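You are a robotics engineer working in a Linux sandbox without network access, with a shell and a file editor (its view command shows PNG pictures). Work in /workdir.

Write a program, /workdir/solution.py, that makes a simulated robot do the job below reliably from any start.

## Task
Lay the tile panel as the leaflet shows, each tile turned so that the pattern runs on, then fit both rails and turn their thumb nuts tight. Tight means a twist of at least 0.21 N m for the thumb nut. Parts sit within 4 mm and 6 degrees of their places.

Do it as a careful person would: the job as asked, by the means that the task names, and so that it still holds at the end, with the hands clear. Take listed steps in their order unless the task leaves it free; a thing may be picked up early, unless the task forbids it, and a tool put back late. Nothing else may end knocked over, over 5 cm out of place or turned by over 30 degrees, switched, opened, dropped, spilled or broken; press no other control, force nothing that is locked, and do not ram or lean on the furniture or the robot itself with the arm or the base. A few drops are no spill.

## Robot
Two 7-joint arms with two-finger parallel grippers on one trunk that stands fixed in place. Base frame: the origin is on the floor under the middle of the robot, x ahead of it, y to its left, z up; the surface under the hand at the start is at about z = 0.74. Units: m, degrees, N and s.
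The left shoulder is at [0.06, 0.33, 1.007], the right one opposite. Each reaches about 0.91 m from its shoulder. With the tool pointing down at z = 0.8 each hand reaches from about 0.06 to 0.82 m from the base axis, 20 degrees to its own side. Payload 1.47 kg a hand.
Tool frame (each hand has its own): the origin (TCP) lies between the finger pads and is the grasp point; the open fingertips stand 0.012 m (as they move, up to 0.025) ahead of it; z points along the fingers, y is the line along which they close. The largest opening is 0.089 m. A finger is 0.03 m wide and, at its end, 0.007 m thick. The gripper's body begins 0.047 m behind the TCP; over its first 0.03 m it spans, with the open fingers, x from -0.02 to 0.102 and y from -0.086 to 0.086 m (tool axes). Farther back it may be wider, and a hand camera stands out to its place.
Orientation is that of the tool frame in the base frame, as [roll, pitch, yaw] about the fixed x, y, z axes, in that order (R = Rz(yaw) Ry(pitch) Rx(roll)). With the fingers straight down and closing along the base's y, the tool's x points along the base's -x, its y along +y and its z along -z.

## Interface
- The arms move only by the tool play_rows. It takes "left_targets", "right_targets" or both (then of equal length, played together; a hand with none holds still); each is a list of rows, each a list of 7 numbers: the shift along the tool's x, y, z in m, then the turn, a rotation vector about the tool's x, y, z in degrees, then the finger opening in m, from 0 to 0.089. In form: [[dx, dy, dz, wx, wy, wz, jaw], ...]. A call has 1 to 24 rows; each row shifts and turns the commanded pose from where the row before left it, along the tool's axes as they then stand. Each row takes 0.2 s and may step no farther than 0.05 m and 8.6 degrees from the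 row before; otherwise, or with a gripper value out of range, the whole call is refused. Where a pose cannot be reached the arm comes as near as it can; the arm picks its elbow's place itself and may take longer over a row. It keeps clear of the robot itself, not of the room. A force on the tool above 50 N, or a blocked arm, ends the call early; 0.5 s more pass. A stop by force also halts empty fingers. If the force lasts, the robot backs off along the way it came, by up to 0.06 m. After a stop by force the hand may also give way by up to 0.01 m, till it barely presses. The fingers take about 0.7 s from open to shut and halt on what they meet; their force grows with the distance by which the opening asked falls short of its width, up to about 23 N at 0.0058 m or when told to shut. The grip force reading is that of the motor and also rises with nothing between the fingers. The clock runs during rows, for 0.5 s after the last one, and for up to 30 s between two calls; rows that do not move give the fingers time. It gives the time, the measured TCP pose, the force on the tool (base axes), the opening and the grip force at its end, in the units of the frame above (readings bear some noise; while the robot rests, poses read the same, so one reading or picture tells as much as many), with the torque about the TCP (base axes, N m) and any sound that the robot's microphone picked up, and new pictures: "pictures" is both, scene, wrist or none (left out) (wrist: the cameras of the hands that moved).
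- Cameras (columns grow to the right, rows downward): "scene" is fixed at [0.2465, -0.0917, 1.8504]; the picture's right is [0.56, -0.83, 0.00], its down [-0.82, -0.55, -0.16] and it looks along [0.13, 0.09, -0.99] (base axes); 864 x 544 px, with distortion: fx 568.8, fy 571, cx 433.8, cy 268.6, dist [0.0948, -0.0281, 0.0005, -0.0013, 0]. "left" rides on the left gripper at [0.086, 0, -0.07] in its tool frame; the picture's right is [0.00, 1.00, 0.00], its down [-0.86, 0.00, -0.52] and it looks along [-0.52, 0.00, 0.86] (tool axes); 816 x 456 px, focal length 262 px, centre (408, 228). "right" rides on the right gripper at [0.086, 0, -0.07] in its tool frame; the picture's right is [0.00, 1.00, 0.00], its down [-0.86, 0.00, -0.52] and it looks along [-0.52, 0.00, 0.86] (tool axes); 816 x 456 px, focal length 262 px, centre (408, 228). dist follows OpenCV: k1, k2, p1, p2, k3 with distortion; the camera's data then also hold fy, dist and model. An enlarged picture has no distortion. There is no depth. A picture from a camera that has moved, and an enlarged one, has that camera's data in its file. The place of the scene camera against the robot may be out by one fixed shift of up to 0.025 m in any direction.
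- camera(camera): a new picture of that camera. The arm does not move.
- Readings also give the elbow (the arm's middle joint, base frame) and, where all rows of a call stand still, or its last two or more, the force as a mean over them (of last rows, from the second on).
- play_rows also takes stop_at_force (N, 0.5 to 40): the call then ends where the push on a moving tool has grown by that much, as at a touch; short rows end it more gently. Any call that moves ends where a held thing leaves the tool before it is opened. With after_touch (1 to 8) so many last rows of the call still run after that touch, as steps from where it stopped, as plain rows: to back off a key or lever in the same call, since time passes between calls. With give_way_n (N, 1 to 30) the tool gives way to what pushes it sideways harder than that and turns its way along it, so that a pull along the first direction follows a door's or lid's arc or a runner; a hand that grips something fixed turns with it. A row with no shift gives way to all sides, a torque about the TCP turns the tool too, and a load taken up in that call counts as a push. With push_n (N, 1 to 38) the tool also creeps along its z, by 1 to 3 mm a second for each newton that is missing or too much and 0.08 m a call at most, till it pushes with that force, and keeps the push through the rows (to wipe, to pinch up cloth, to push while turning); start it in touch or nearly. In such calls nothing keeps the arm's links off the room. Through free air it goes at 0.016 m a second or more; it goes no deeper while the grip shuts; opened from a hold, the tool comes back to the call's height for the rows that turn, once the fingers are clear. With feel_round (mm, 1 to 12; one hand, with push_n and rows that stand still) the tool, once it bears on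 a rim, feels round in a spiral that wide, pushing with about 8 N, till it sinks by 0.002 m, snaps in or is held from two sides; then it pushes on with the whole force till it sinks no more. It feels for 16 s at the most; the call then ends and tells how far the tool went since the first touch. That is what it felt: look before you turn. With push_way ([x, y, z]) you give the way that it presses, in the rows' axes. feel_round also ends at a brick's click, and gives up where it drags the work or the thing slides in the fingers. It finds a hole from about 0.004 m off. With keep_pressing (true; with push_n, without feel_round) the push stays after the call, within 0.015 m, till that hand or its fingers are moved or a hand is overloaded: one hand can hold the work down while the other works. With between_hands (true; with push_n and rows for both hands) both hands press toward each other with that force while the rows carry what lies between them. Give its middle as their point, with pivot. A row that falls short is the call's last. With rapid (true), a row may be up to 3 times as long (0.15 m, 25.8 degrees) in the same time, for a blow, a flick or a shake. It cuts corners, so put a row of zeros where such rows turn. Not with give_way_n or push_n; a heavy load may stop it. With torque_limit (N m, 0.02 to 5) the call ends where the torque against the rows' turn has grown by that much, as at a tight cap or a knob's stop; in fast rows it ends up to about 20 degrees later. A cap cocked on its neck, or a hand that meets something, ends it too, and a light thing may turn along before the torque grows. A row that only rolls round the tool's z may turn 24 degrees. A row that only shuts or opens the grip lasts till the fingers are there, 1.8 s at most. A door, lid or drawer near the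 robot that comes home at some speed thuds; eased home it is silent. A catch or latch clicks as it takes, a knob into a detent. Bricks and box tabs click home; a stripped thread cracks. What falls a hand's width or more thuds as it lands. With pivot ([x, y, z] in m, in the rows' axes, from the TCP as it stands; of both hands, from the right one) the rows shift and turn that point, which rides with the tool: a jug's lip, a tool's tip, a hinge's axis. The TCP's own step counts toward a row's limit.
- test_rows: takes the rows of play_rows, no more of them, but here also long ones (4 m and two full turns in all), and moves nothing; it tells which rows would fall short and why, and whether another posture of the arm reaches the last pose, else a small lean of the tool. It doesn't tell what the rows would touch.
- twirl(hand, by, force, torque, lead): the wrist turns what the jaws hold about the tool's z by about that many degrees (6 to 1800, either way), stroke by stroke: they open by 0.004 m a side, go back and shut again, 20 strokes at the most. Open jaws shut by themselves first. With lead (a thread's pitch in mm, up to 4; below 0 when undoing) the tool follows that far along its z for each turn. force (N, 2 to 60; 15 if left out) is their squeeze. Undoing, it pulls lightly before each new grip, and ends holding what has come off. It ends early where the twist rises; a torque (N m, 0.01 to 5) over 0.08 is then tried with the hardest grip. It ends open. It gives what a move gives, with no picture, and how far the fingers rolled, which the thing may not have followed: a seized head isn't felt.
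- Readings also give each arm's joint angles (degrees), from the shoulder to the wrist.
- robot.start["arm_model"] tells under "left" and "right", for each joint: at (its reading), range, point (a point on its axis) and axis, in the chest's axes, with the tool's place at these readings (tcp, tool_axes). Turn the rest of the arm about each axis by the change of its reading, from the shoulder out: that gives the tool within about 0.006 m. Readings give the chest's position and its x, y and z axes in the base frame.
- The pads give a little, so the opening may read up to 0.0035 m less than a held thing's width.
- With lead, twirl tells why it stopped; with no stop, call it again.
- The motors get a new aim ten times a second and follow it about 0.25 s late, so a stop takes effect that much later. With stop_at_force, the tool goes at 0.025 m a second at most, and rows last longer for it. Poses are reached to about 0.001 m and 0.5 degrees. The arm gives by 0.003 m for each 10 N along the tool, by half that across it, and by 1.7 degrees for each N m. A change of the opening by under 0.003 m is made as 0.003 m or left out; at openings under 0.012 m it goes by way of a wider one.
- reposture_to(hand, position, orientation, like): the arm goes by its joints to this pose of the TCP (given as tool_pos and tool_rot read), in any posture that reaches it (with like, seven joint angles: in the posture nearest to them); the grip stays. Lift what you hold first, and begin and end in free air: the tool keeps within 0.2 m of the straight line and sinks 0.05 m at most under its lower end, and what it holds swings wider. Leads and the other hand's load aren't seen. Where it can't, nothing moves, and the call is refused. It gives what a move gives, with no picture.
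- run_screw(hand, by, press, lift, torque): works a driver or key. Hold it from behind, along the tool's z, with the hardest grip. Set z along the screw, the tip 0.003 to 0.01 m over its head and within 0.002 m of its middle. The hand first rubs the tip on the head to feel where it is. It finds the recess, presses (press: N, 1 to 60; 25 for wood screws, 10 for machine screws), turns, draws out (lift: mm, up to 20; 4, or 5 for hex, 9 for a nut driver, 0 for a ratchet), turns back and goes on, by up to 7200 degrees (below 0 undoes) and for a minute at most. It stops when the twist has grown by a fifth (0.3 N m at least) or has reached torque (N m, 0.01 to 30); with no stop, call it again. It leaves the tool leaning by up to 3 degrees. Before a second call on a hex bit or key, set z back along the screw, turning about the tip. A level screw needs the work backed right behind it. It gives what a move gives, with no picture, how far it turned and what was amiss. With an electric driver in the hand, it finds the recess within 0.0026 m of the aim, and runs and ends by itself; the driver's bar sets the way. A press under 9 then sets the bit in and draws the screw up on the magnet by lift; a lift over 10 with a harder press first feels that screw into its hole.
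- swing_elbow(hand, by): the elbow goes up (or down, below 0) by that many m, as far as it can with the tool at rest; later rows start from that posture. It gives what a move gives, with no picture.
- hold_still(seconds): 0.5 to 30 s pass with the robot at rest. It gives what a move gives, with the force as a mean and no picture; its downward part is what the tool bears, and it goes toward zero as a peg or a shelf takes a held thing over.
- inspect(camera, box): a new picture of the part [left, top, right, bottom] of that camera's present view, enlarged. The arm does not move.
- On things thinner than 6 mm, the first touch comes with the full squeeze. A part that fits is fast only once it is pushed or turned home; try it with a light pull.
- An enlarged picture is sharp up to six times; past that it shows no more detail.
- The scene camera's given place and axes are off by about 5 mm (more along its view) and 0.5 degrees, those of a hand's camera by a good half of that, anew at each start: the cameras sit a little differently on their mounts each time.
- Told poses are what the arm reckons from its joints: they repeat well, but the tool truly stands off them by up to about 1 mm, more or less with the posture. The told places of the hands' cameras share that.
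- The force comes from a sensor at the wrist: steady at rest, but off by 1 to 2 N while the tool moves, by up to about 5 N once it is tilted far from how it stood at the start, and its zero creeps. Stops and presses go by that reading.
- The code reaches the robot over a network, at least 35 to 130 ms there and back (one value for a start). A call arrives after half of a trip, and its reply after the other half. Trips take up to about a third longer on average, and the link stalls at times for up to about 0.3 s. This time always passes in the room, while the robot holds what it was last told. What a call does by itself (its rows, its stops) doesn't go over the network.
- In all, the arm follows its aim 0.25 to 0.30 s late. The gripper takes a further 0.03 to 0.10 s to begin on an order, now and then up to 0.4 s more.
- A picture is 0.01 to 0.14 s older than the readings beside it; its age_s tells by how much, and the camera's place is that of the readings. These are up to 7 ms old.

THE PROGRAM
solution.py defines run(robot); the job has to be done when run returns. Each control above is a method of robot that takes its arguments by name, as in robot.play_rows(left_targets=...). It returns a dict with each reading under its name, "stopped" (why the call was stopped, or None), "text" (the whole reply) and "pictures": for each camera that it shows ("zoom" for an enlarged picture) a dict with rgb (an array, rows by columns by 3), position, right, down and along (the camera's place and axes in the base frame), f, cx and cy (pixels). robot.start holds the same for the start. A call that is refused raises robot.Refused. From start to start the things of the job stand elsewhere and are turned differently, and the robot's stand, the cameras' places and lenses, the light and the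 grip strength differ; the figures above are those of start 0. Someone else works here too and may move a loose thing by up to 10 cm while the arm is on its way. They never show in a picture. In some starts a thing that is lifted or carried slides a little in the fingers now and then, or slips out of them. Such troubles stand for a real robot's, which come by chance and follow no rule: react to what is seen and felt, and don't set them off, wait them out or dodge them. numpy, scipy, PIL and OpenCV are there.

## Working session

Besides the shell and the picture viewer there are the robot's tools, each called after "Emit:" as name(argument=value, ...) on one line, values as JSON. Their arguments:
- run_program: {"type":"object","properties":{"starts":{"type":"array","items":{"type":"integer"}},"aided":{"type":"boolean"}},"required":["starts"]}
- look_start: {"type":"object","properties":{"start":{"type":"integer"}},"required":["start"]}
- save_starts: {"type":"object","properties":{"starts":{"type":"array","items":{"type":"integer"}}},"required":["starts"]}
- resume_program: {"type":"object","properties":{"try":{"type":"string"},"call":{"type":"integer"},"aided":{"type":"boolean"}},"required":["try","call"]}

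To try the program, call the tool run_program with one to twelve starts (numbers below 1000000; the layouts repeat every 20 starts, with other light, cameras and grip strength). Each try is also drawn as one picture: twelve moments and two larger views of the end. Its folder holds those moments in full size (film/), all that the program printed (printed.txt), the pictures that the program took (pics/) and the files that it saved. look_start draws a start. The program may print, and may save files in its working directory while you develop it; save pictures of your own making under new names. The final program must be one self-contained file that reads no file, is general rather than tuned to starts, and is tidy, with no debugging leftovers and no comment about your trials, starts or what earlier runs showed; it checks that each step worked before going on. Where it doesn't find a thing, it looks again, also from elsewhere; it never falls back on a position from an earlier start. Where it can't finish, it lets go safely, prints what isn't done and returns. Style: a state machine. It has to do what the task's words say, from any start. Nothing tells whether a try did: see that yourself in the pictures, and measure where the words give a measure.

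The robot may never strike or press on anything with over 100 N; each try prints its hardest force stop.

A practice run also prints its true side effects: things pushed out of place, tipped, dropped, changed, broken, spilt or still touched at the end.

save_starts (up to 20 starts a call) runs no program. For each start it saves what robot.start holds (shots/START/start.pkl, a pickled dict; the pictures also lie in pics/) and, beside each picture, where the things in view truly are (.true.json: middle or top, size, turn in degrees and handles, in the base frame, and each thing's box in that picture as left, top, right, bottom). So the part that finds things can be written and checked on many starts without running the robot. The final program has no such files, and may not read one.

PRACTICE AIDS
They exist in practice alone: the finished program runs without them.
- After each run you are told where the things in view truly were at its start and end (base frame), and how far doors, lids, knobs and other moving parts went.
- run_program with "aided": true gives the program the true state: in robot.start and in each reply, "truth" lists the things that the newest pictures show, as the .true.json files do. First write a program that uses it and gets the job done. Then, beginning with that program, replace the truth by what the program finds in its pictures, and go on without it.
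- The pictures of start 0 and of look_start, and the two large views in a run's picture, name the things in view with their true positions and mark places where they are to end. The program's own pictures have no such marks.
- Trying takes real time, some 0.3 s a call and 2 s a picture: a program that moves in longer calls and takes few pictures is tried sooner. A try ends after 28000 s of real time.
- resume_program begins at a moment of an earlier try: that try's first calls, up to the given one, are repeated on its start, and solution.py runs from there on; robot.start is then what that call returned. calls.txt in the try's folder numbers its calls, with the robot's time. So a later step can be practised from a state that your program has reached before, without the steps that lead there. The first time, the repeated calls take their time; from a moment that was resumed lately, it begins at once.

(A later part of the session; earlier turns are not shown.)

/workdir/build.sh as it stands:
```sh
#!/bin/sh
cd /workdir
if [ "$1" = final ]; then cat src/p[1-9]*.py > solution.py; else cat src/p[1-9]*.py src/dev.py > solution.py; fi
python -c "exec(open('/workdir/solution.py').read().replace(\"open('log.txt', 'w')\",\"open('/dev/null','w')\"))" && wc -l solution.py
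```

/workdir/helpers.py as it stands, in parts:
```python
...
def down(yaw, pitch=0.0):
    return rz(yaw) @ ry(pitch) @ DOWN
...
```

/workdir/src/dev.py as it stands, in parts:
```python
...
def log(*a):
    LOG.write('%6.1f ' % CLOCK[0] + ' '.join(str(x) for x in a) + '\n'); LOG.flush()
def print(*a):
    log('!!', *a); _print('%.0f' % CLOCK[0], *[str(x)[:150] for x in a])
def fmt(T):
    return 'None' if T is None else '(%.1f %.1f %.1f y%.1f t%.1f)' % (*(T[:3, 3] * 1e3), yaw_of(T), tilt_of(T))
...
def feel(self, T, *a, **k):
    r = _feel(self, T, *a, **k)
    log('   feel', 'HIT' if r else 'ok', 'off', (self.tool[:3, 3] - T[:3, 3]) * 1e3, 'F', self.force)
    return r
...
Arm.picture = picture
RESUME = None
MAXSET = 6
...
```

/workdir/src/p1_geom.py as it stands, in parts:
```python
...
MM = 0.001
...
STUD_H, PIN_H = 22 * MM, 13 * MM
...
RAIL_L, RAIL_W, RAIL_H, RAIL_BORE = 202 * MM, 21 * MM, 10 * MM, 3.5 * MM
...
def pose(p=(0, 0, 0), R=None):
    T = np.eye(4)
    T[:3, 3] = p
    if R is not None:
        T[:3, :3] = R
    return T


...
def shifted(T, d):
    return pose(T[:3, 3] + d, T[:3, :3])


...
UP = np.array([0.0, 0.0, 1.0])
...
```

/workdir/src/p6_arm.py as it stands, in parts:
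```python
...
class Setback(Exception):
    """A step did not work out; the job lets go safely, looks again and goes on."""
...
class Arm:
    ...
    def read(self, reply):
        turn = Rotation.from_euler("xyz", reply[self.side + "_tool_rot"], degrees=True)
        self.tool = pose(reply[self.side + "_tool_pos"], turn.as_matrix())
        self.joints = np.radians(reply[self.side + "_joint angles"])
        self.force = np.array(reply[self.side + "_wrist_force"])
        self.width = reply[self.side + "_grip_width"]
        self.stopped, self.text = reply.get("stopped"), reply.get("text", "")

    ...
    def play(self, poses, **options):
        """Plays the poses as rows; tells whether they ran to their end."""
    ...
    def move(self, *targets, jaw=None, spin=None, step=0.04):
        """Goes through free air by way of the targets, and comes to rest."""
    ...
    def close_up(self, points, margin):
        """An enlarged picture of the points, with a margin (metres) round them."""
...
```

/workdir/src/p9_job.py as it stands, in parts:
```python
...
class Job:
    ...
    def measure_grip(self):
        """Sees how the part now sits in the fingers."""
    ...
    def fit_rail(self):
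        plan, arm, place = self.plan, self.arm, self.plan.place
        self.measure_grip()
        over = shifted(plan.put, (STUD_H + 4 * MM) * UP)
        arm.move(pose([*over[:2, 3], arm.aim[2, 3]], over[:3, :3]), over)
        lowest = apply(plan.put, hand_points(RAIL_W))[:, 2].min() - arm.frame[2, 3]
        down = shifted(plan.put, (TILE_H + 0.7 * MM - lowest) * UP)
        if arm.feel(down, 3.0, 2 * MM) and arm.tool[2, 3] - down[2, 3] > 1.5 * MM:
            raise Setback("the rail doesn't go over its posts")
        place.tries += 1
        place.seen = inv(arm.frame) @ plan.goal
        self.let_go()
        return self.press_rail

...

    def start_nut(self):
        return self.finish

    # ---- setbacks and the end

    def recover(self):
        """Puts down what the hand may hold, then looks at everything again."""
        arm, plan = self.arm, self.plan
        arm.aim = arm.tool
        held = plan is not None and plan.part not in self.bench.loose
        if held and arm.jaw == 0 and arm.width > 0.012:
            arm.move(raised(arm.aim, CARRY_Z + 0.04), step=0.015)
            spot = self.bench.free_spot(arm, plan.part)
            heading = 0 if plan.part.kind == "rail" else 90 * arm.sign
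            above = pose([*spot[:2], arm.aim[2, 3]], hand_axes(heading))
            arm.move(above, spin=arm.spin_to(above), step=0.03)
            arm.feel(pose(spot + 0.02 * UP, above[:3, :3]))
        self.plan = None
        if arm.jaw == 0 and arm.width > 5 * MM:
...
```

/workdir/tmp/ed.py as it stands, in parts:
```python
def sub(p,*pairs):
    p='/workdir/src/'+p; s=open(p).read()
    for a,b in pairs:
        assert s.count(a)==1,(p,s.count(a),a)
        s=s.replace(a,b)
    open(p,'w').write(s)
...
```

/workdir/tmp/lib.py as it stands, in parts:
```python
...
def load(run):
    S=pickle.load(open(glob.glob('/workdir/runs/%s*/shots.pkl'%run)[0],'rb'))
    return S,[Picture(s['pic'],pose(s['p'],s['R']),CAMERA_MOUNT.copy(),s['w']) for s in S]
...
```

Emit:
run_program(starts=[1,2,3,4], aided=true)

```text
start 1: the program ran to its end; ended at 984 s after 613 calls; force stops 0; side effects: pn nut on the floor; picture: runs/014_start1/film.png
truly, at the start (base frame, m): little red tile middle [0.395, 0.439, 0.76], turned 130.0 degrees; little blue tile middle [0.379, 0.551, 0.748], turned -101.0 degrees; little blue tile middle [0.444, 0.309, 0.76], turned -98.0 degrees; little red tile middle [0.406, -0.095, 0.76], turned 1.0 degrees; little blue tile middle [0.384, -0.227, 0.76], turned 96.0 degrees; little orange tile middle [0.407, -0.334, 0.756], turned -75.0 degrees; little orange tile middle [0.742, 0.36, 0.748], turned -125.0 degrees; little blue tile middle [0.566, -0.341, 0.755], turned -19.0 degrees; little blue tile middle [0.57, 0.295, 0.76], turned -3.0 degrees; little orange tile middle [0.588, -0.213, 0.76], turned 102.0 degrees; little orange tile middle [0.582, -0.1, 0.76], turned 91.0 degrees; little blue tile middle [0.581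, 0.395, 0.76], turned 30.0 degrees; little red tile middle [0.351, 0.338, 0.756], turned 176.0 degrees; little blue tile middle [0.481, 0.438, 0.76], turned 156.0 degrees; little blue tile middle [0.496, -0.107, 0.76], turned 52.0 degrees; little red tile middle [0.498, -0.251, 0.76], turned 90.0 degrees
truly, at the end (base frame, m): little red tile middle [0.453, 0.176, 0.772], turned -1.0 degrees; little blue tile middle [0.605, 0.076, 0.772], turned -90.0 degrees; little blue tile middle [0.604, 0.127, 0.772], turned -90.0 degrees; little red tile middle [0.604, 0.177, 0.772], turned -90.0 degrees; little blue tile middle [0.554, 0.025, 0.772], turned -180.0 degrees; little orange tile middle [0.554, 0.127, 0.772], turned -90.0 degrees; little orange tile middle [0.504, 0.075, 0.772], turned 90.0 degrees; little blue tile middle [0.453, 0.076, 0.772], turned 90.0 degrees; little blue tile middle [0.503, 0.176, 0.772], turned 0.0 degrees; little orange tile middle [0.554, 0.076, 0.772], turned 180.0 degrees; little orange tile middle [0.504, 0.126, 0.772], turned 0.0 degrees; little blue tile middle [0.503, 0.025, 0.772], turned 180.0 degrees; little red tile middle [0.453, 0.025, 0.772], turned 90.0 degrees; little blue tile middle [0.554, 0.177, 0.772], turned 0.0 degrees; little blue tile middle [0.454, 0.126, 0.772], turned 90.0 degrees; little red tile middle [0.604, 0.025, 0.772], turned -180.0 degrees
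296 Setback in examine_nut: no nut is where one seemed to be
404 Setback in examine_nut: no nut is where one seemed to be
984 Not done: the right nut; the near nut

start 2: the program ran to its end; ended at 1116 s after 702 calls; force stops 0; side effects: pn nut on the floor; picture: runs/014_start2/film.png
truly, at the start (base frame, m): little red tile middle [0.361, 0.384, 0.756], turned -31.0 degrees; little blue tile middle [0.488, 0.233, 0.76], turned -178.0 degrees; little blue tile middle [0.37, 0.13, 0.76], turned -144.0 degrees; little red tile middle [0.376, -0.24, 0.76], turned -98.0 degrees; little blue tile middle [0.419, -0.341, 0.76], turned 11.0 degrees; little orange tile middle [0.406, -0.421, 0.76], turned -91.0 degrees; little orange tile middle [0.488, 0.145, 0.76], turned -92.0 degrees; little blue tile middle [0.488, -0.333, 0.76], turned 88.0 degrees; little blue tile middle [0.566, 0.126, 0.76], turned -146.0 degrees; little orange tile middle [0.57, -0.333, 0.76], turned 88.0 degrees; little orange tile middle [0.57, -0.245, 0.76], turned 178.0 degrees; little blue tile middle [0.574, 0.305, 0.76], turned 10.0 degrees; little red tile middle [0.367, 0.284, 0.76], turned 142.0 degrees; little blue tile middle [0.488, 0.397, 0.748], turned -176.0 degrees; little blue tile middle [0.488, -0.245, 0.76], turned -90.0 degrees; little red tile middle [0.558, -0.44, 0.76], turned -51.0 degrees
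truly, at the end (base frame, m): little red tile middle [0.453, 0.026, 0.772], turned -1.0 degrees; little blue tile middle [0.504, -0.125, 0.772], turned 180.0 degrees; little blue tile middle [0.553, 0.027, 0.772], turned 0.0 degrees; little red tile middle [0.605, -0.124, 0.772], turned -180.0 degrees; little blue tile middle [0.605, -0.023, 0.772], turned -90.0 degrees; little orange tile middle [0.554, -0.024, 0.772], turned -90.0 degrees; little orange tile middle [0.504, -0.024, 0.772], turned 0.0 degrees; little blue tile middle [0.605, -0.074, 0.772], turned -90.0 degrees; little blue tile middle [0.453, -0.024, 0.772], turned 90.0 degrees; little orange tile middle [0.554, -0.074, 0.772], turned -180.0 degrees; little orange tile middle [0.504, -0.074, 0.772], turned 90.0 degrees; little blue tile middle [0.454, -0.074, 0.772], turned 90.0 degrees; little red tile middle [0.605, 0.027, 0.772], turned -90.0 degrees; little blue tile middle [0.503, 0.027, 0.772], turned 0.0 degrees; little blue tile middle [0.555, -0.124, 0.772], turned -180.0 degrees; little red tile middle [0.454, -0.125, 0.772], turned 90.0 degrees
820 Setback in fit_rail: the rail doesn't go over its posts
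857 Setback in fit_rail: the rail doesn't go over its posts
892 Setback in fit_rail: the rail doesn't go over its posts
927 Setback in fit_rail: the rail doesn't go over its posts
962 Setback in fit_rail: the rail doesn't go over its posts
1116 Not done: the right nut; the near nut

start 3: the program ran to its end; ended at 963 s after 614 calls; force stops 0; side effects: none; picture: runs/014_start3/film.png
truly, at the start (base frame, m): little red tile middle [0.401, 0.391, 0.76], turned -109.0 degrees; little blue tile middle [0.401, 0.475, 0.76], turned -163.0 degrees; little blue tile middle [0.323, 0.278, 0.76], turned -168.0 degrees; little red tile middle [0.308, -0.107, 0.76], turned 13.0 degrees; little blue tile middle [0.272, -0.222, 0.76], turned 177.0 degrees; little orange tile middle [0.299, -0.334, 0.756], turned 15.0 degrees; little orange tile middle [0.448, 0.296, 0.76], turned -132.0 degrees; little blue tile middle [0.388, -0.183, 0.76], turned 88.0 degrees; little blue tile middle [0.539, 0.292, 0.76], turned 171.0 degrees; little orange tile middle [0.395, -0.328, 0.758], turned -159.0 degrees; little orange tile middle [0.47, -0.095, 0.76], turned 178.0 degrees; little blue tile middle [0.513, 0.558, 0.748], turned 150.0 degrees; little red tile middle [0.306, 0.383, 0.76], turned 179.0 degrees; little blue tile middle [0.341, 0.554, 0.754], turned -33.0 degrees; little blue tile middle [0.388, -0.095, 0.76], turned -90.0 degrees; little red tile middle [0.621, -0.21, 0.754], turned 76.0 degrees
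truly, at the end (base frame, m): little red tile middle [0.504, 0.025, 0.772], turned 180.0 degrees; little blue tile middle [0.504, 0.077, 0.772], turned -90.0 degrees; little blue tile middle [0.504, 0.127, 0.772], turned -90.0 degrees; little blue tile middle [0.454, 0.025, 0.772], turned 180.0 degrees; little orange tile middle [0.454, 0.076, 0.772], turned 180.0 degrees; little orange tile middle [0.454, 0.126, 0.772], turned -90.0 degrees; little blue tile middle [0.404, 0.025, 0.772], turned 180.0 degrees; little blue tile middle [0.404, 0.177, 0.772], turned 0.0 degrees; little orange tile middle [0.404, 0.075, 0.772], turned 90.0 degrees; little orange tile middle [0.404, 0.126, 0.772], turned 0.0 degrees; little blue tile middle [0.353, 0.126, 0.772], turned 90.0 degrees; little red tile middle [0.504, 0.177, 0.772], turned -90.0 degrees; little blue tile middle [0.454, 0.176, 0.772], turned 0.0 degrees; little blue tile middle [0.353, 0.076, 0.772], turned 90.0 degrees; little red tile middle [0.354, 0.025, 0.772], turned 90.0 degrees; frame rail middle [0.428, -0.012, 0.769], turned 0.0 degrees
566 Setback in carry: the right arm did not arrive: stopped in row 10 (right hand): the held thing left the tool; the commanded pose is now the measured o
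963 Not done: the right nut; the near nut

start 4: the program ran to its end; ended at 573 s after 391 calls; force stops 0; side effects: none; picture: runs/014_start4/film.png
truly, at the start (base frame, m): little red tile middle [0.343, 0.492, 0.755], turned -59.0 degrees; little blue tile middle [0.45, 0.359, 0.76], turned 5.0 degrees; little blue tile middle [0.37, 0.215, 0.76], turned -5.0 degrees; little red tile middle [0.341, -0.13, 0.76], turned 35.0 degrees; little blue tile middle [0.321, -0.228, 0.76], turned -65.0 degrees; little orange tile middle [0.309, -0.335, 0.759], turned 78.0 degrees; little orange tile middle [0.683, 0.307, 0.748], turned 79.0 degrees; little blue tile middle [0.467, -0.241, 0.76], turned 156.0 degrees; little blue tile middle [0.444, 0.257, 0.76], turned -83.0 degrees; little orange tile middle [0.551, -0.264, 0.76], turned -100.0 degrees; little orange tile middle [0.508, -0.138, 0.76], turned 9.0 degrees; little blue tile middle [0.513, 0.485, 0.756], turned -101.0 degrees; little red tile middle [0.329, 0.328, 0.76], turned -156.0 degrees; little blue tile middle [0.545, 0.359, 0.76], turned 68.0 degrees; little blue tile middle [0.438, -0.145, 0.76], turned -90.0 degrees; little red tile middle [0.438, -0.321, 0.76], turned -93.0 degrees
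truly, at the end (base frame, m): little red tile middle [0.343, 0.493, 0.755], turned -59.0 degrees; little blue tile middle [0.454, 0.126, 0.772], turned 0.0 degrees; little blue tile middle [0.555, 0.077, 0.772], turned -90.0 degrees; little red tile middle [0.554, -0.026, 0.772], turned 180.0 degrees; little blue tile middle [0.555, 0.026, 0.772], turned -90.0 degrees; little orange tile middle [0.309, -0.335, 0.759], turned 78.0 degrees; little orange tile middle [0.453, 0.076, 0.772], turned 0.0 degrees; little blue tile middle [0.467, -0.241, 0.76], turned 156.0 degrees; little blue tile middle [0.504, 0.127, 0.772], turned 0.0 degrees; little orange tile middle [0.503, 0.025, 0.772], turned 180.0 degrees; little orange tile middle [0.504, 0.076, 0.772], turned -90.0 degrees; little blue tile middle [0.513, 0.485, 0.756], turned -100.0 degrees; little red tile middle [0.555, 0.127, 0.772], turned -90.0 degrees; little blue tile middle [0.545, 0.359, 0.76], turned 68.0 degrees; little blue tile middle [0.504, -0.025, 0.772], turned 180.0 degrees; little red tile middle [0.438, -0.321, 0.76], turned -93.0 degrees
244 Setback in examine_nut: no nut is where one seemed to be
261 Setback in examine_nut: no nut is where one seemed to be
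548 Setback in approach: it found no way there; nothing moved
553 Setback in approach: it found no way there; nothing moved
559 Setback in approach: it found no way there; nothing moved
565 Setback in approach: it found no way there; nothing moved
570 Setback in approach: it found no way there; nothing moved
570 Not done: the orange tile in row 3, column 3; the blue tile in row 3, column 4; the red tile in row 4, column 1; the blue tile in row 4, column 2; the
```

```bash
cd /workdir && grep -n "plan\|Setback\|examine\|set_aside" runs/014_start1/log.txt | cut -c1-200 | head -70
```

```text
9: 121.3 plan left red (406.5 -94.5 767.5 y91.1 t0.0) -> the red tile in row 1, column 1 grip (0.0 0.0 11.1 y90.0 t0.0) open 66 cost 13.7 gap 0
28: 165.4 plan left blue (443.7 309.5 767.4 y-7.5 t0.0) -> the blue tile in row 1, column 2 grip (0.0 0.0 11.1 y90.0 t0.0) open 66 cost 12.3 gap 0
47: 201.8 plan left blue (378.5 550.9 755.4 y-10.5 t0.0) -> the blue tile in row 1, column 3 grip (0.0 0.0 11.1 y90.0 t0.0) open 66 cost 12.6 gap 0
66: 240.0 plan right red (498.5 -250.5 767.5 y179.5 t0.0) -> the red tile in row 1, column 4 grip (0.0 0.0 11.1 y180.0 t0.0) open 66 cost 16.1 gap 0
84: 280.5 plan left nut (498.9 212.2 782.5 y0.0 t0.0) -> aside (468.1 300.3 770.4 y0.0 t0.0) grip (0.0 0.0 18.3 y0.0 t0.0) open 43 cost 9.7 gap None
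85: 280.5 #185 examine_nut right
86: 295.7 !! Setback in examine_nut: no nut is where one seemed to be
91: 304.1 plan left blue (480.6 438.1 767.4 y-114.1 t0.0) -> the blue tile in row 2, column 1 grip (0.0 0.0 11.1 y0.0 t0.0) open 66 cost 11.8 gap 0
110: 345.9 plan right orange (407.3 -335.6 764.9 y14.5 t17.2) -> the orange tile in row 2, column 2 grip (0.0 0.0 11.1 y90.0 t0.0) open 66 cost 19.2 gap 0
128: 388.5 plan left nut (438.6 212.5 782.5 y0.0 t0.0) -> aside (468.1 300.3 770.4 y0.0 t0.0) grip (0.0 0.0 16.3 y0.0 t0.0) open 43 cost 8.7 gap None
129: 388.5 #254 examine_nut right
130: 403.8 !! Setback in examine_nut: no nut is where one seemed to be
135: 412.2 plan right orange (588.6 -212.6 767.5 y-167.9 t0.0) -> the orange tile in row 2, column 3 grip (0.0 0.0 11.1 y180.0 t0.0) open 66 cost 15.5 gap 0
154: 452.6 plan right blue (384.5 -226.4 767.5 y-174.0 t0.0) -> the blue tile in row 2, column 4 grip (0.0 0.0 11.1 y180.0 t0.0) open 66 cost 12.3 gap 0
173: 489.5 plan left blue (570.2 295.9 767.5 y87.1 t0.0) -> the blue tile in row 3, column 1 grip (0.0 0.0 11.1 y0.0 t0.0) open 66 cost 11.9 gap 0
192: 530.3 plan right orange (582.4 -100.2 767.4 y-178.4 t0.0) -> the orange tile in row 3, column 2 grip (0.0 0.0 11.1 y90.0 t0.0) open 66 cost 15.5 gap 1
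211: 580.7 plan left orange (742.1 360.5 755.4 y-34.4 t0.0) -> the orange tile in row 3, column 3 grip (0.0 0.0 11.1 y90.0 t0.0) open 66 cost 20.5 gap 0
230: 625.7 plan left blue (581.0 395.4 767.4 y120.1 t0.0) -> the blue tile in row 3, column 4 grip (0.0 0.0 11.1 y0.0 t0.0) open 66 cost 13.1 gap 0
249: 671.1 plan left red (394.5 439.3 767.4 y-140.0 t0.0) -> the red tile in row 4, column 1 grip (0.0 0.0 11.1 y90.0 t0.0) open 66 cost 10.0 gap 1
268: 715.9 plan left blue (495.9 -107.3 767.4 y141.7 t0.0) -> the blue tile in row 4, column 2 grip (0.0 0.0 11.1 y180.0 t0.0) open 66 cost 13.0 gap 1
287: 753.8 plan right blue (565.6 -341.3 767.6 y70.1 t15.1) -> the blue tile in row 4, column 3 grip (0.0 0.0 11.1 y0.0 t0.0) open 66 cost 13.3 gap 1
306: 802.4 plan right red (348.0 338.3 761.9 y-93.4 t19.8) -> the red tile in row 4, column 4 grip (0.0 0.0 11.1 y90.0 t0.0) open 66 cost 25.6 gap 0
332: 860.7 plan right rail (653.5 -174.7 761.5 y90.0 t0.0) -> the right rail grip (0.0 0.0 20.9 y0.0 t0.0) open 37 cost 14.6 gap None
347: 900.8 plan left rail (652.8 375.1 761.4 y90.1 t0.0) -> the near rail grip (0.0 0.0 20.9 y0.0 t0.0) open 37 cost 12.3 gap None
362: 944.9 plan left nut (587.0 555.2 758.4 y0.0 t0.0) -> the right nut grip (0.0 0.0 16.3 y0.0 t0.0) open 43 cost 14.4 gap None
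363: 944.9 #594 examine_nut left
364: 959.1 plan left nut (583.3 555.3 758.6 y0.0 t0.6) -> the right nut grip (0.0 0.0 16.3 y0.0 t0.0) open 43 cost 14.4 gap None
```

View /workdir/runs/014_start1/film.png

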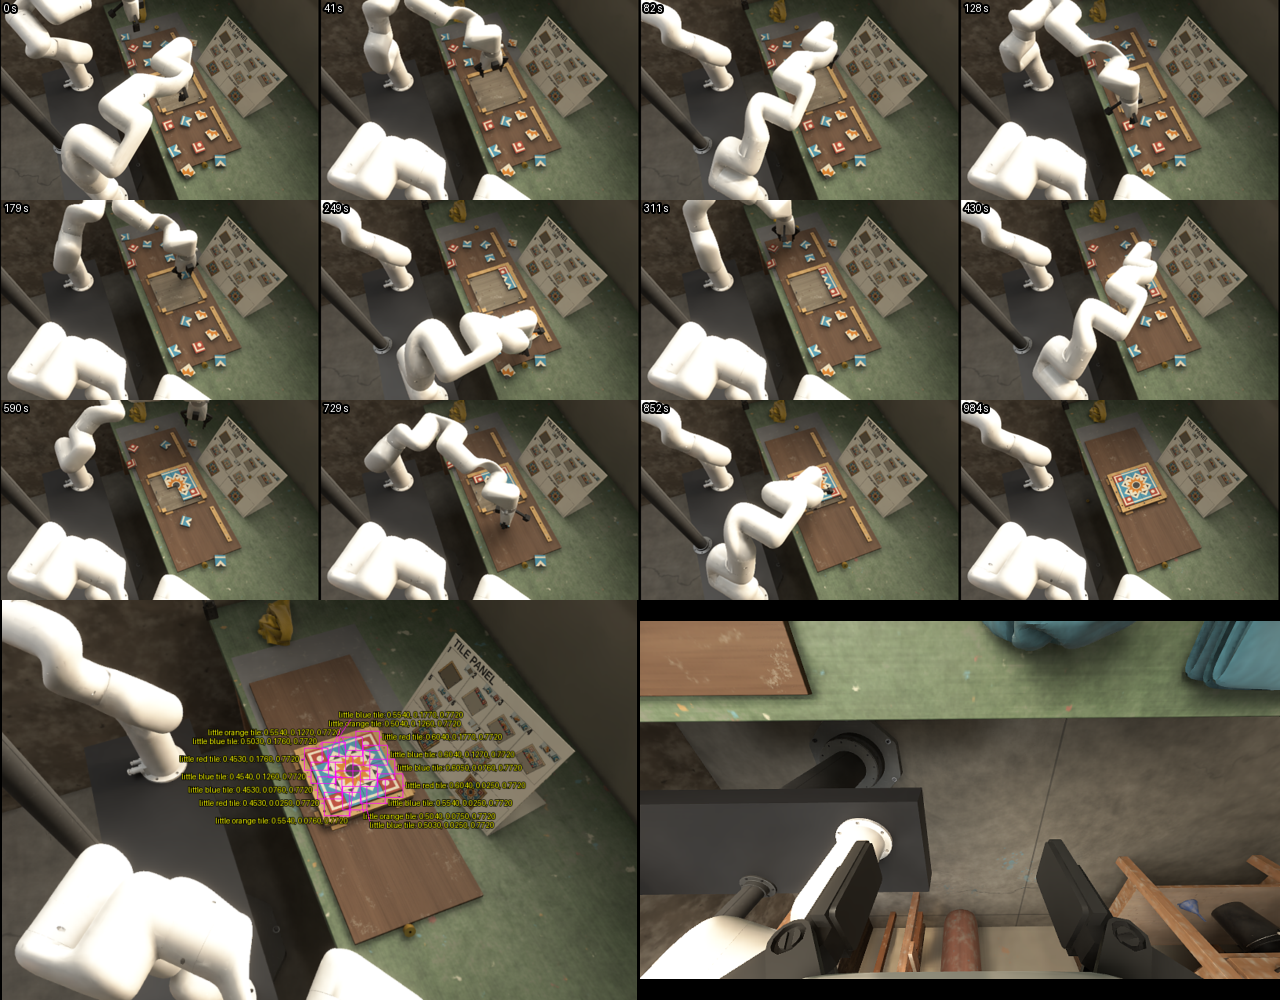

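```bash
cd /workdir && sed -n 306,380p runs/014_start1/log.txt | cut -c1-330; echo; echo START2; grep -n "" runs/014_start2/log.txt | sed -n '/row 4, column 4/,$p' | grep -v "#[0-9]* \(grasp\|carry\|measure\|approach\|inspect\|recover\)" | cut -c1-200 | head -90
```

```text
 802.4 plan right red (348.0 338.3 761.9 y-93.4 t19.8) -> the red tile in row 4, column 4 grip (0.0 0.0 11.1 y90.0 t0.0) open 66 cost 25.6 gap 0
 802.4 #507 approach right
 809.9   seen (347.8 338.8 763.0 y-92.8 t19.7) truth-est [ 0.5 -0.8  0.5] open 66
 809.9 #510 grasp right
 814.6    feel ok off [-0.5 -0.3 -0.5] F [-0.8  0.1  0.2]
 816.0 #513 carry right
 821.6 #515 lay_tile right
 821.6 #515 measure_grip right
 821.6   in hand (0.57 -0.25 -0.36 | 0.02 -0.08 -0.00) w 49.9 truth-est [-0.  -0.4  0.3]
 824.4    feel ok off [-0.2 -0.6  0.4] F [-0.6  0.4 -0.3]
 825.7    feel ok off [-0.1 -0.4 -0. ] F [-0.6  0.4 -0.4]
 828.1    feel ok off [ 0.5 -0.4  0.7] F [ 0.5 -0.3  3. ]
 830.4 #522 push_tile right
 836.8    feel ok off [-0.2 -0.2 -0.2] F [-0.6  0.2  0.7]
 839.0    feel ok off [-0.3 -0.3  0.2] F [-1.2  0.3  0.7]
 840.7 #528 check_tile right
 840.7 #528 inspect right
 845.9   panel 0:-0.3,0.4,0.1 1:0.1,0.4,0.1 2:0.2,-0.0,0.3 3:-0.1,-0.2,0.2 4:0.0,0.3,-0.3 5:0.4,0.4,0.1 6:-0.0,0.6,-0.4 7:-0.6,-0.7,0.2 8:-0.2,0.0,-0.2 9:0.5,-0.4,-0.2 10:0.1,-0.8,-0.4 11:-0.7,-0.8,-0.0 12:-0.3,-0.1,-0.8 13:0.5,-0.0,-0.1 14:-0.8,0.3,-0.1 15:-0.7,-1.3,-0.4 loose 9
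 845.9 #532 adjust_tile right
 845.9 #532 push_tile right
 853.9    feel ok off [ 0.   0.6 -0.4] F [-0.5  0.2  0.7]
 854.9    feel ok off [-0.3 -0.1 -0.2] F [-0.5 -0.2  0.7]
 856.5 #538 check_tile right
 856.5 #538 inspect right
 860.7   panel 0:-0.2,0.3,-0.0 1:0.2,0.2,0.1 2:0.2,-0.2,0.3 3:-0.1,-0.3,0.1 4:0.1,0.2,-0.4 5:0.4,0.4,0.1 6:-0.0,0.5,-0.4 7:-0.6,-0.8,0.2 8:-0.1,0.0,-0.2 9:0.5,-0.4,-0.3 10:0.1,-0.8,-0.4 11:-0.7,-0.8,0.0 12:-0.3,-0.1,-0.8 13:0.4,-0.1,0.1 14:-0.8,0.2,0.1 15:-0.8,-0.3,-0.2 loose 8
 860.7 #542 adjust_tile right
 860.7 plan right rail (653.5 -174.7 761.5 y90.0 t0.0) -> the right rail grip (0.0 0.0 20.9 y0.0 t0.0) open 37 cost 14.6 gap None
 860.7 #542 approach right
 868.9   seen (652.7 -174.3 761.8 y89.9 t0.1) truth-est [-48.7 199.3  15.2] open 37
 868.9 #545 grasp right
 871.9    feel ok off [0.2 0.2 0.2] F [-0.5  0.5  0.5]
 873.4 #548 carry right
 878.3 #550 fit_rail right
 878.3 #550 measure_grip right
 878.3   in hand (-0.29 -0.25 0.00 | -0.00 0.16 0.11) w 20.8 truth-est [-24.8  36.5 -33.2]
 882.1    feel ok off [-0.2 -0.1  0.3] F [-0.4  0.4 -0.1]
 884.4 #555 press_rail right
 889.4    feel HIT off [0.  0.3 3. ] F [-0.6  0.4  0.9]
 895.5    feel ok off [0.6 0.4 3.1] F [-1.5  0.1  5.2]
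 896.6 #563 inspect right
 900.8   panel 15:-0.8,-0.4,-0.1 16:-0.1,-0.5,0.0 loose 7
 900.8 plan left rail (652.8 375.1 761.4 y90.1 t0.0) -> the near rail grip (0.0 0.0 20.9 y0.0 t0.0) open 37 cost 12.3 gap None
 900.8 #567 approach right
 911.6   seen (652.7 375.4 761.9 y90.0 t0.1) truth-est [ -48.7 -198.4   15.1] open 37
 911.6 #572 grasp left
 914.6    feel ok off [ 0.  -0.1 -0.7] F [ 0.1 -1.6  1.1]
 915.9 #575 carry left
 921.0 #577 fit_rail left
 921.0 #577 measure_grip left
 921.0   in hand (0.28 0.00 0.16 | 0.01 -0.03 0.02) w 20.8 truth-est [ 37.9 -24.5 -32.3]
 924.9    feel ok off [0.1 0.1 0.3] F [-0.5 -1.7  1.1]
 927.1 #582 press_rail left
 932.1    feel HIT off [ 0.2 -0.8  3.1] F [-0.3 -1.2  1.8]
 938.3    feel HIT off [0.8 0.6 2.9] F [-0.7 -1.6  1.6]
 939.4 #590 inspect left
 944.9   panel 15:-1.0,-0.5,-0.1 16:-0.1,-0.7,-0.0 17:-0.0,-0.3,0.1 loose 8
 944.9 plan left nut (587.0 555.2 758.4 y0.0 t0.0) -> the right nut grip (0.0 0.0 16.3 y0.0 t0.0) open 43 cost 14.4 gap None
 944.9 #594 examine_nut left
 959.1 plan left nut (583.3 555.3 758.6 y0.0 t0.6) -> the right nut grip (0.0 0.0 16.3 y0.0 t0.0) open 43 cost 14.4 gap None
 959.1 #601 approach left
 967.3   seen (582.9 555.3 758.1 y-0.0 t0.5) truth-est [  21.  -378.3   23.4] open 43
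 967.3 #605 grasp left
 970.3    feel ok off [ 0.2  0.1 -0.1] F [ 0.4 -1.3  1.7]
 971.8 #608 carry left
 978.5 #610 start_nut left
 978.5 #610 finish left
 984.0    #613 SOUND heard: thud, thud
 984.0 !! Not done: the right nut; the near nut
 984.0 real 1007 cpu 70

START2
304: 749.6 plan right red (558.9 -440.4 768.5 y38.8 t0.0) -> the red tile in row 4, column 4 grip (0.0 0.0 11.1 y90.0 t0.0) open 66 cost 11.5 gap 0
306: 762.1   seen (559.0 -440.2 768.5 y38.8 t0.0) truth-est [-1.   0.2 -0.5] open 66
308: 765.2    feel ok off [ 0.3 -0.4 -0.3] F [ 0.1 -0.1  0.1]
310: 776.4 #492 lay_tile right
312: 776.4   in hand (0.47 0.05 -0.33 | -0.34 -0.39 -0.04) w 50.0 truth-est [ 0.2 -0.7 -0.8]
313: 779.2    feel ok off [0.9 0.3 0.2] F [ 0.3 -0.1 -0.8]
314: 780.5    feel ok off [0.5 0.1 0.3] F [ 0.  -0.1 -1.1]
315: 782.4    feel HIT off [0.5 0.5 1.1] F [ 0.4  0.3 -0.1]
316: 784.7 #499 push_tile right
317: 789.7    feel ok off [-0.3 -0.5 -0.2] F [0.5 0.1 0.2]
318: 792.0    feel ok off [-0.3 -0.7 -0.3] F [0.1 0.1 0.2]
319: 793.6 #505 check_tile right
321: 798.8   panel 0:0.4,0.4,0.0 1:0.4,0.4,-0.0 2:0.2,0.5,0.2 3:0.3,0.5,0.0 4:-0.8,0.4,-0.1 5:-0.1,0.4,0.4 6:0.3,0.5,0.6 7:0.4,0.0,0.0 8:-0.9,0.3,-0.1 9:-0.2,-0.1,0.1 10:0.4,-0.2,0.6 11:0.1,-0.7,-0.3 
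322: 798.8 #509 adjust_tile right
323: 798.8 plan right rail (654.1 -323.6 762.5 y90.2 t0.0) -> the right rail grip (0.0 0.0 20.9 y0.0 t0.0) open 37 cost 13.4 gap None
325: 807.8   seen (654.1 -324.9 763.4 y90.2 t0.2) truth-est [-49.1 200.9  13.6] open 37
327: 810.9    feel ok off [ 0.8 -0.1  0.5] F [ 0.3  0.  -0.1]
329: 817.0 #517 fit_rail right
331: 817.0   in hand (0.40 0.07 0.55 | -0.01 0.07 -0.18) w 20.8 truth-est [ 24.7  37.6 -32.7]
332: 820.0    feel HIT off [-0.   0.1 11.1] F [ 0.  -0.1 -0.1]
333: 820.0 !! Setback in fit_rail: the rail doesn't go over its posts
335: 826.8    feel HIT off [ 1.2  0.  11.8] F [0.2 0.1 0.3]
337: 838.6   panel 15:0.4,-0.3,0.2 loose 9
338: 838.6 plan right rail (492.3 -248.0 762.5 y0.1 t0.0) -> the right rail grip (0.0 0.0 20.9 y0.0 t0.0) open 37 cost 11.9 gap None
340: 845.1   seen (491.6 -248.7 762.8 y0.1 t0.5) truth-est [ 12.4 123.7  14.2] open 37
342: 849.0    feel ok off [ 0.4 -0.6  0.3] F [0.5 0.1 0.1]
344: 853.5 #539 fit_rail right
346: 853.5   in hand (0.54 0.06 0.09 | -0.01 0.19 -0.03) w 21.2 truth-est [-25.9  36.  -33. ]
347: 856.7    feel HIT off [ 0.3  0.2 10.6] F [ 0.2 -0.1 -0.2]
348: 856.7 !! Setback in fit_rail: the rail doesn't go over its posts
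350: 863.6    feel HIT off [ 1.2  0.2 11.2] F [-0.2 -0.1  1.1]
352: 875.5   panel 15:0.3,-0.4,0.3 loose 9
353: 875.5 plan right rail (493.1 -248.4 762.5 y-0.4 t0.0) -> the right rail grip (0.0 0.0 20.9 y0.0 t0.0) open 37 cost 11.9 gap None
355: 881.3   seen (492.3 -248.9 762.7 y-0.2 t0.3) truth-est [ 11.6 123.9  14.3] open 37
357: 884.3    feel ok off [ 0.2 -0.  -0.1] F [ 0.1  0.3 -0.2]
359: 888.8 #561 fit_rail right
361: 888.8   in hand (-0.19 0.08 -0.14 | -0.00 0.19 -0.12) w 20.8 truth-est [-25.6  36.9 -33. ]
362: 891.9    feel HIT off [0.  0.1 9.7] F [ 0.3  0.  -0.6]
363: 891.9 !! Setback in fit_rail: the rail doesn't go over its posts
365: 898.7    feel HIT off [ 0.7 -0.2 11.2] F [0.3 0.4 0. ]
367: 910.8   panel 15:0.4,-0.4,0.2 loose 9
368: 910.8 plan right rail (491.1 -249.2 762.5 y0.1 t0.0) -> the right rail grip (0.0 0.0 20.9 y0.0 t0.0) open 37 cost 11.9 gap None
370: 916.4   seen (490.2 -249.9 762.9 y0.2 t0.3) truth-est [ 13.8 124.9  14.1] open 37
372: 919.5    feel ok off [ 0.2 -0.1  0.4] F [ 0.5  0.3 -0.1]
374: 924.2 #583 fit_rail right
376: 924.2   in hand (-0.20 0.08 0.26 | 0.00 0.24 -0.11) w 20.8 truth-est [-26.   36.7 -32.9]
377: 927.3    feel HIT off [-0.1 -0.4 10.3] F [ 0.4  0.3 -0.6]
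378: 927.3 !! Setback in fit_rail: the rail doesn't go over its posts
380: 934.0    feel HIT off [ 0.6  0.2 11.5] F [ 0.4  0.1 -0.3]
382: 945.7   panel 15:0.4,-0.3,0.2 loose 9
383: 945.7 plan right rail (491.7 -247.7 762.5 y0.2 t0.0) -> the right rail grip (0.0 0.0 20.9 y0.0 t0.0) open 37 cost 11.9 gap None
385: 951.5   seen (490.5 -249.0 762.8 y0.2 t0.3) truth-est [ 13.5 123.9  14.2] open 37
387: 954.5    feel ok off [0.4 0.6 0.1] F [ 0.7  0.2 -0.1]
389: 959.0 #605 fit_rail right
391: 959.0   in hand (0.37 0.07 -0.25 | -0.01 0.05 -0.39) w 21.2 truth-est [-26.   36.2 -32.7]
392: 962.0    feel HIT off [ 0.2  0.4 10.3] F [0.2 0.2 0. ]
393: 962.0 !! Setback in fit_rail: the rail doesn't go over its posts
395: 968.8    feel HIT off [ 0.1 -0.4 11. ] F [ 0.4  0.3 -0.3]
397: 980.7   panel 15:0.3,-0.4,0.3 loose 9
398: 980.7 plan right rail (491.2 -249.0 762.5 y-0.1 t0.0) -> the right rail grip (0.0 0.0 20.9 y0.0 t0.0) open 37 cost 11.9 gap None
400: 986.2   seen (490.1 -249.5 762.7 y-0.0 t0.3) truth-est [ 13.9 124.5  14.3] open 37
402: 989.2    feel ok off [0.  0.  0.1] F [ 0.7  0.3 -0.1]
404: 994.0 #627 fit_rail right
406: 994.0   in hand (0.40 0.07 -0.18 | 0.01 0.28 -0.06) w 21.2 truth-est [-26.   35.5 -32.5]
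407: 997.8    feel ok off [-0.  -0.5  0.5] F [0.2 0.3 1. ]
408:1000.0 #632 press_rail right
409:1005.0    feel HIT off [0.6 0.2 3.1] F [0.3 0.2 0.3]
410:1011.1    feel HIT off [-0.   0.3  2.7] F [0.4 0.2 0.2]
412:1016.4   panel 15:0.0,-0.6,0.2 16:0.1,-0.6,0.1 loose 7
413:1016.4 plan left rail (670.0 242.1 761.7 y92.5 t0.0) -> the near rail grip (0.0 0.0 20.9 y0.0 t0.0) open 37 cost 14.0 gap None
415:1027.4   seen (669.3 242.0 762.1 y92.5 t0.1) truth-est [ -64.3 -215.    14.9] open 37
417:1030.4    feel ok off [ 0.  -0.1  0.2] F [ 0.  -0.2  0.1]
419:1036.9 #654 fit_rail left
421:1036.9   in hand (0.07 -0.10 -0.79 | -0.00 0.16 0.06) w 21.2 truth-est [ 39.1 -23.6 -33.1]
422:1040.5    feel ok off [ 0.3 -0.1 -0.2] F [-0.1 -0.2 -0.2]
423:1042.8 #659 press_rail left
424:1047.7    feel HIT off [ 0.6 -0.4  2.6] F [-0.2  0.   0.6]
425:1053.9    feel HIT off [-0.5  0.5  2.6] F [0. 0. 1.]
427:1060.4   panel 15:0.6,-0.3,0.4 16:0.6,-0.2,0.3 17:-0.2,-0.2,0.0 loose 6
428:1060.4 plan right nut (705.9 -364.3 759.5 y0.0 t0.0) -> the right nut grip (0.0 0.0 19.8 y0.0 t0.0) open 43 cost 20.6 gap None
429:1060.4 #671 examine_nut left
430:1077.7 plan left nut (559.5 360.5 770.7 y0.0 t0.0) -> the right nut grip (0.0 0.0 16.3 y0.0 t0.0) open 43 cost 24.1 gap None
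431:1077.7 #680 examine_nut right
432:1093.2 plan left nut (556.7 361.7 771.0 y-0.0 t0.9) -> the right nut grip (0.0 0.0 16.3 y0.0 t0.0) open 43 cost 24.1 gap None
434:1099.8   seen (557.1 361.8 770.9 y0.0 t0.6) truth-est [  -4.  -334.8   10.6] open 43
436:1102.9    feel ok off [ 0.  -0.1 -0.3] F [-0.4  0.  -0.2]
438:1110.4 #699 start_nut left
439:1110.4 #699 finish left
440:1115.9    #702 SOUND heard: thud, thud
441:1115.9 !! Not done: the right nut; the near nut
```

```bash
cd /workdir && tail -22 runs/014_start4/log.txt | cut -c1-220; tail -12 runs/014_start4/calls.txt | cut -c1-400
```

```text
 553.4 #375 approach left
 553.4 !! Setback in approach: it found no way there; nothing moved
 553.4 #376 recover left
 557.2 #377 inspect left
 559.1   panel  loose 13
 559.1 plan left orange (306.4 -334.7 767.9 y166.8 t23.9) -> the orange tile in row 3, column 3 grip (0.0 0.0 11.1 y90.0 t0.0) open 66 cost 23.1 gap 0
 559.1 #380 approach left
 559.1 !! Setback in approach: it found no way there; nothing moved
 559.1 #381 recover left
 562.9 #382 inspect left
 564.8   panel  loose 13
 564.8 plan left orange (306.4 -334.7 767.9 y166.8 t23.9) -> the orange tile in row 3, column 3 grip (0.0 0.0 11.1 y90.0 t0.0) open 66 cost 23.1 gap 0
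 564.8 #385 approach left
 564.8 !! Setback in approach: it found no way there; nothing moved
 564.8 #386 recover left
 568.6 #387 inspect left
 570.5   panel  loose 13
 570.5 plan left orange (306.4 -334.7 767.9 y166.8 t23.9) -> the orange tile in row 3, column 3 grip (0.0 0.0 11.1 y90.0 t0.0) open 66 cost 23.1 gap 0
 570.5 #390 approach left
 570.5 !! Setback in approach: it found no way there; nothing moved
 570.5 !! Not done: the orange tile in row 3, column 3; the blue tile in row 3, column 4; the red tile in row 4, column 1; the blue tile in row 4, column 2; the blue tile in row 4, column 3; the red tile in row 4, column
 570.5 real 640 cpu 37
375 557.2 s play_rows
376 558.1 s reposture_to
377 559.1 s play_rows
378 559.2 s inspect
379 562.9 s play_rows
380 563.8 s reposture_to
381 564.8 s play_rows
382 564.9 s inspect
383 568.6 s play_rows
384 569.5 s reposture_to
385 570.5 s play_rows
386 570.6 s inspect
```

```bash
cd /workdir && cat tmp/ed.py && cat > tmp/e1.py <<'EOF'
exec(open('/workdir/tmp/ed.py').read())
sub('src/p9_job.py', ('''        if arm.feel(down, 3.0, 2 * MM) and arm.tool[2, 3] - down[2, 3] > 1.5 * MM:
            raise Setback("the rail doesn't go over its posts")
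''', '''        if arm.feel(down, 3.0, 2 * MM) and arm.tool[2, 3] - down[2, 3] > 5 * MM:
            arm.play([arm.aim] * 2, push_n=3, feel_round=3)
            log('   after round', (arm.tool - down)[:3, 3] * 1e3)
        if arm.tool[2, 3] - down[2, 3] > 3 * MM:
            raise Setback("the rail doesn't go over its posts")
'''), ('''    def start_nut(self):
        return self.finish
''', '''    def start_nut(self):
        plan, arm, place = self.plan, self.arm, self.plan.place
        self.measure_grip()
        over = shifted(plan.put, (STUD_H - RAIL_H + 4 * MM) * UP)
        arm.move(pose([*over[:2, 3], arm.aim[2, 3]], over[:3, :3]), over)
        log('#%d' % self.robot.n, 'over', fmt(arm.tool), fmt(plan.put), np.degrees(arm.joints))
        arm.close_up(plan.goal[:3, 3], 0.03)
        arm.feel(plan.put, 3.0, 2 * MM)
        arm.close_up(plan.goal[:3, 3], 0.03)
        arm.play([arm.aim] * 2, push_n=3, feel_round=3)
        log('#%d' % self.robot.n, '   after round', (arm.tool - plan.put)[:3, 3] * 1e3)
        arm.close_up(plan.goal[:3, 3], 0.03)
        for k in range(4):
            arm.read(self.robot.twirl(hand=arm.side, by=720, lead=1.0, torque=0.28))
            log('#%d' % self.robot.n, '   after twirl', (arm.tool - plan.put)[:3, 3] * 1e3)
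            arm.close_up(plan.goal[:3, 3], 0.03)
        return None
'''))
sub('src/dev.py', ("RESUME = None", "RESUME = ('014_start2', 509)"))
EOF
python tmp/e1.py && ./build.sh && python -c "
import pickle;print(list(pickle.load(open('/workdir/runs/014_start2/states.pkl','rb')).keys())[-20:])"; head -8 runs/014_start2/log.txt | cut -c1-250
```

```text
def sub(p,*pairs):
    p='/workdir/src/'+p; s=open(p).read()
    for a,b in pairs:
        assert s.count(a)==1,(p,s.count(a),a)
        s=s.replace(a,b)
    open(p,'w').write(s)
def between(p,a,b,new):
    p='/workdir/src/'+p; s=open(p).read()
    i=s.index(a); j=s.index(b,i+1) if b else len(s)
    open(p,'w').write(s[:i]+new+s[j:])
   0.0 #0 calibrate left
  48.0    feel HIT off [-0.2 -0.  25.4] F [ 0.  -0.2  0.4]
 101.3    feel HIT off [ 0.1  0.  18. ] F [-0.1 -0.5  0.8]
 102.4   frame left (527.8 -49.7 763.7 y0.1 t0.0) mount (5.77 0.41 -4.21 | 0.03 -0.05 0.18) [1. 1. 1.]
 102.4   frame right (529.1 -49.0 764.5 y0.3 t0.0) mount (0.61 0.72 2.27 | -0.13 0.01 -0.60) [1. 1. 1.]
 102.4   leaflet (746.8 -109.9 739.7 y4.0 t0.0)
 102.4 #70 survey right
 118.0   loose red(559, -439) red(376, -240) blu(489, -332) blu(488, -244) blu(420, -340) ora(570, -243) ora(571, -332) ora(407, -420) rai(654, -323) nut(705, -361) red(366, 283) red(360, 386) blu(487, 232) blu(574, 305) blu(369, 129) blu(566, 125) b
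Traceback (most recent call last):
  File "/workdir/tmp/e1.py", line 2, in <module>
    sub('src/p9_job.py', ('''        if arm.feel(down, 3.0, 2 * MM) and arm.tool[2, 3] - down[2, 3] > 1.5 * MM:
    ~~~^^^^^^^^^^^^^^^^^^^^^^^^^^^^^^^^^^^^^^^^^^^^^^^^^^^^^^^^^^^^^^^^^^^^^^^^^^^^^^^^^^^^^^^^^^^^^^^^^^^^^^^^
                raise Setback("the rail doesn't go over its posts")
                ^^^^^^^^^^^^^^^^^^^^^^^^^^^^^^^^^^^^^^^^^^^^^^^^^^^
    ...<23 lines>...
            return None
            ^^^^^^^^^^^
    '''))
    ^^^^^
  File "<string>", line 2, in sub
FileNotFoundError: [Errno 2] No such file or directory: '/workdir/src/src/p9_job.py'
```

Emit:
resume_program(try="014_start2", call=509, aided=true)

```text
start 2: the program ran to its end; ended at 1013 s after 147 calls; force stops 0; side effects: none; picture: runs/015_start2/film.png
truly, at the start (base frame, m): little red tile middle [0.361, 0.384, 0.756], turned -31.0 degrees; little blue tile middle [0.488, 0.233, 0.76], turned -178.0 degrees; little blue tile middle [0.37, 0.13, 0.76], turned -144.0 degrees; little red tile middle [0.376, -0.24, 0.76], turned -98.0 degrees; little blue tile middle [0.419, -0.341, 0.76], turned 11.0 degrees; little orange tile middle [0.406, -0.421, 0.76], turned -91.0 degrees; little orange tile middle [0.488, 0.145, 0.76], turned -92.0 degrees; little blue tile middle [0.488, -0.333, 0.76], turned 88.0 degrees; little blue tile middle [0.566, 0.126, 0.76], turned -146.0 degrees; little orange tile middle [0.57, -0.333, 0.76], turned 88.0 degrees; little orange tile middle [0.57, -0.245, 0.76], turned 178.0 degrees; little blue tile middle [0.574, 0.305, 0.76], turned 10.0 degrees; little red tile middle [0.367, 0.284, 0.76], turned 142.0 degrees; little blue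 tile middle [0.488, 0.397, 0.748], turned -176.0 degrees; little blue tile middle [0.488, -0.245, 0.76], turned -90.0 degrees; little red tile middle [0.558, -0.44, 0.76], turned -51.0 degrees
truly, at the end (base frame, m): little red tile middle [0.453, 0.026, 0.772], turned -1.0 degrees; little blue tile middle [0.504, -0.125, 0.772], turned 180.0 degrees; little blue tile middle [0.553, 0.027, 0.772], turned 0.0 degrees; little red tile middle [0.605, -0.124, 0.772], turned -180.0 degrees; little blue tile middle [0.605, -0.023, 0.772], turned -90.0 degrees; little orange tile middle [0.554, -0.024, 0.772], turned -90.0 degrees; little orange tile middle [0.504, -0.024, 0.772], turned 0.0 degrees; little blue tile middle [0.605, -0.074, 0.772], turned -90.0 degrees; little blue tile middle [0.453, -0.024, 0.772], turned 90.0 degrees; little orange tile middle [0.555, -0.074, 0.772], turned -180.0 degrees; little orange tile middle [0.504, -0.074, 0.772], turned 90.0 degrees; little blue tile middle [0.454, -0.074, 0.772], turned 90.0 degrees; little red tile middle [0.605, 0.027, 0.772], turned -90.0 degrees; little blue tile middle [0.503, 0.027, 0.772], turned 0.0 degrees; little blue tile middle [0.555, -0.124, 0.772], turned -180.0 degrees; little red tile middle [0.454, -0.125, 0.772], turned 90.0 degrees
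901 Setback in calibrate: the views of the frame don't agree
945 Setback in calibrate: the views of the frame don't agree
1013 ne 903, in close_up
    view = self.robot.start["pictures"][self.side]
           ~~~~~~~~~~~~~~~~~~~~~~~~~~~~^^^^^^^^^^^
KeyError: 'right'
```

```bash
cd /workdir && sed -i "s#'src/p9_job.py'#'p9_job.py'#; s#'src/dev.py'#'dev.py'#" tmp/e1.py && python tmp/e1.py && ./build.sh && python -c "
import pickle;print(list(pickle.load(open('/workdir/runs/014_start2/states.pkl','rb')).keys())[-20:])"
```

```text
1795 solution.py
[285, 312, 337, 364, 391, 417, 427, 452, 455, 481, 509, 531, 553, 575, 597, 619, 644, 671, 680, 690]
```

Emit:
resume_program(try="014_start2", call=509, aided=true)

```text
start 2: the program ran to its end; ended at 1118 s after 96 calls; force stops 0; side effects: none; picture: runs/016_start2/film.png
truly, at the start (base frame, m): little red tile middle [0.361, 0.384, 0.756], turned -31.0 degrees; little blue tile middle [0.488, 0.233, 0.76], turned -178.0 degrees; little blue tile middle [0.37, 0.13, 0.76], turned -144.0 degrees; little red tile middle [0.376, -0.24, 0.76], turned -98.0 degrees; little blue tile middle [0.419, -0.341, 0.76], turned 11.0 degrees; little orange tile middle [0.406, -0.421, 0.76], turned -91.0 degrees; little orange tile middle [0.488, 0.145, 0.76], turned -92.0 degrees; little blue tile middle [0.488, -0.333, 0.76], turned 88.0 degrees; little blue tile middle [0.566, 0.126, 0.76], turned -146.0 degrees; little orange tile middle [0.57, -0.333, 0.76], turned 88.0 degrees; little orange tile middle [0.57, -0.245, 0.76], turned 178.0 degrees; little blue tile middle [0.574, 0.305, 0.76], turned 10.0 degrees; little red tile middle [0.367, 0.284, 0.76], turned 142.0 degrees; little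 blue tile middle [0.488, 0.397, 0.748], turned -176.0 degrees; little blue tile middle [0.488, -0.245, 0.76], turned -90.0 degrees; little red tile middle [0.558, -0.44, 0.76], turned -51.0 degrees
truly, at the end (base frame, m): little red tile middle [0.453, 0.027, 0.772], turned -1.0 degrees; little blue tile middle [0.504, -0.125, 0.772], turned 180.0 degrees; little blue tile middle [0.553, 0.027, 0.772], turned 0.0 degrees; little red tile middle [0.604, -0.124, 0.772], turned 180.0 degrees; little blue tile middle [0.604, -0.023, 0.772], turned -90.0 degrees; little blue tile middle [0.453, -0.024, 0.772], turned 90.0 degrees; little orange tile middle [0.554, -0.074, 0.772], turned -180.0 degrees; little orange tile middle [0.504, -0.074, 0.772], turned 90.0 degrees; little blue tile middle [0.453, -0.074, 0.772], turned 90.0 degrees; little blue tile middle [0.503, 0.027, 0.772], turned 0.0 degrees; little blue tile middle [0.554, -0.124, 0.772], turned 180.0 degrees; little red tile middle [0.454, -0.125, 0.772], turned 90.0 degrees; frame rail middle [0.528, -0.162, 0.769], turned 180.0 degrees; frame rail middle [0.415, -0.05, 0.769], turned 90.0 degrees; thumb nut middle [0.705, -0.366, 0.751], turned -48.0 degrees; thumb nut middle [0.528, -0.162, 0.783], turned -14.0 degrees
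1118 Not done: the right nut; the near nut
```

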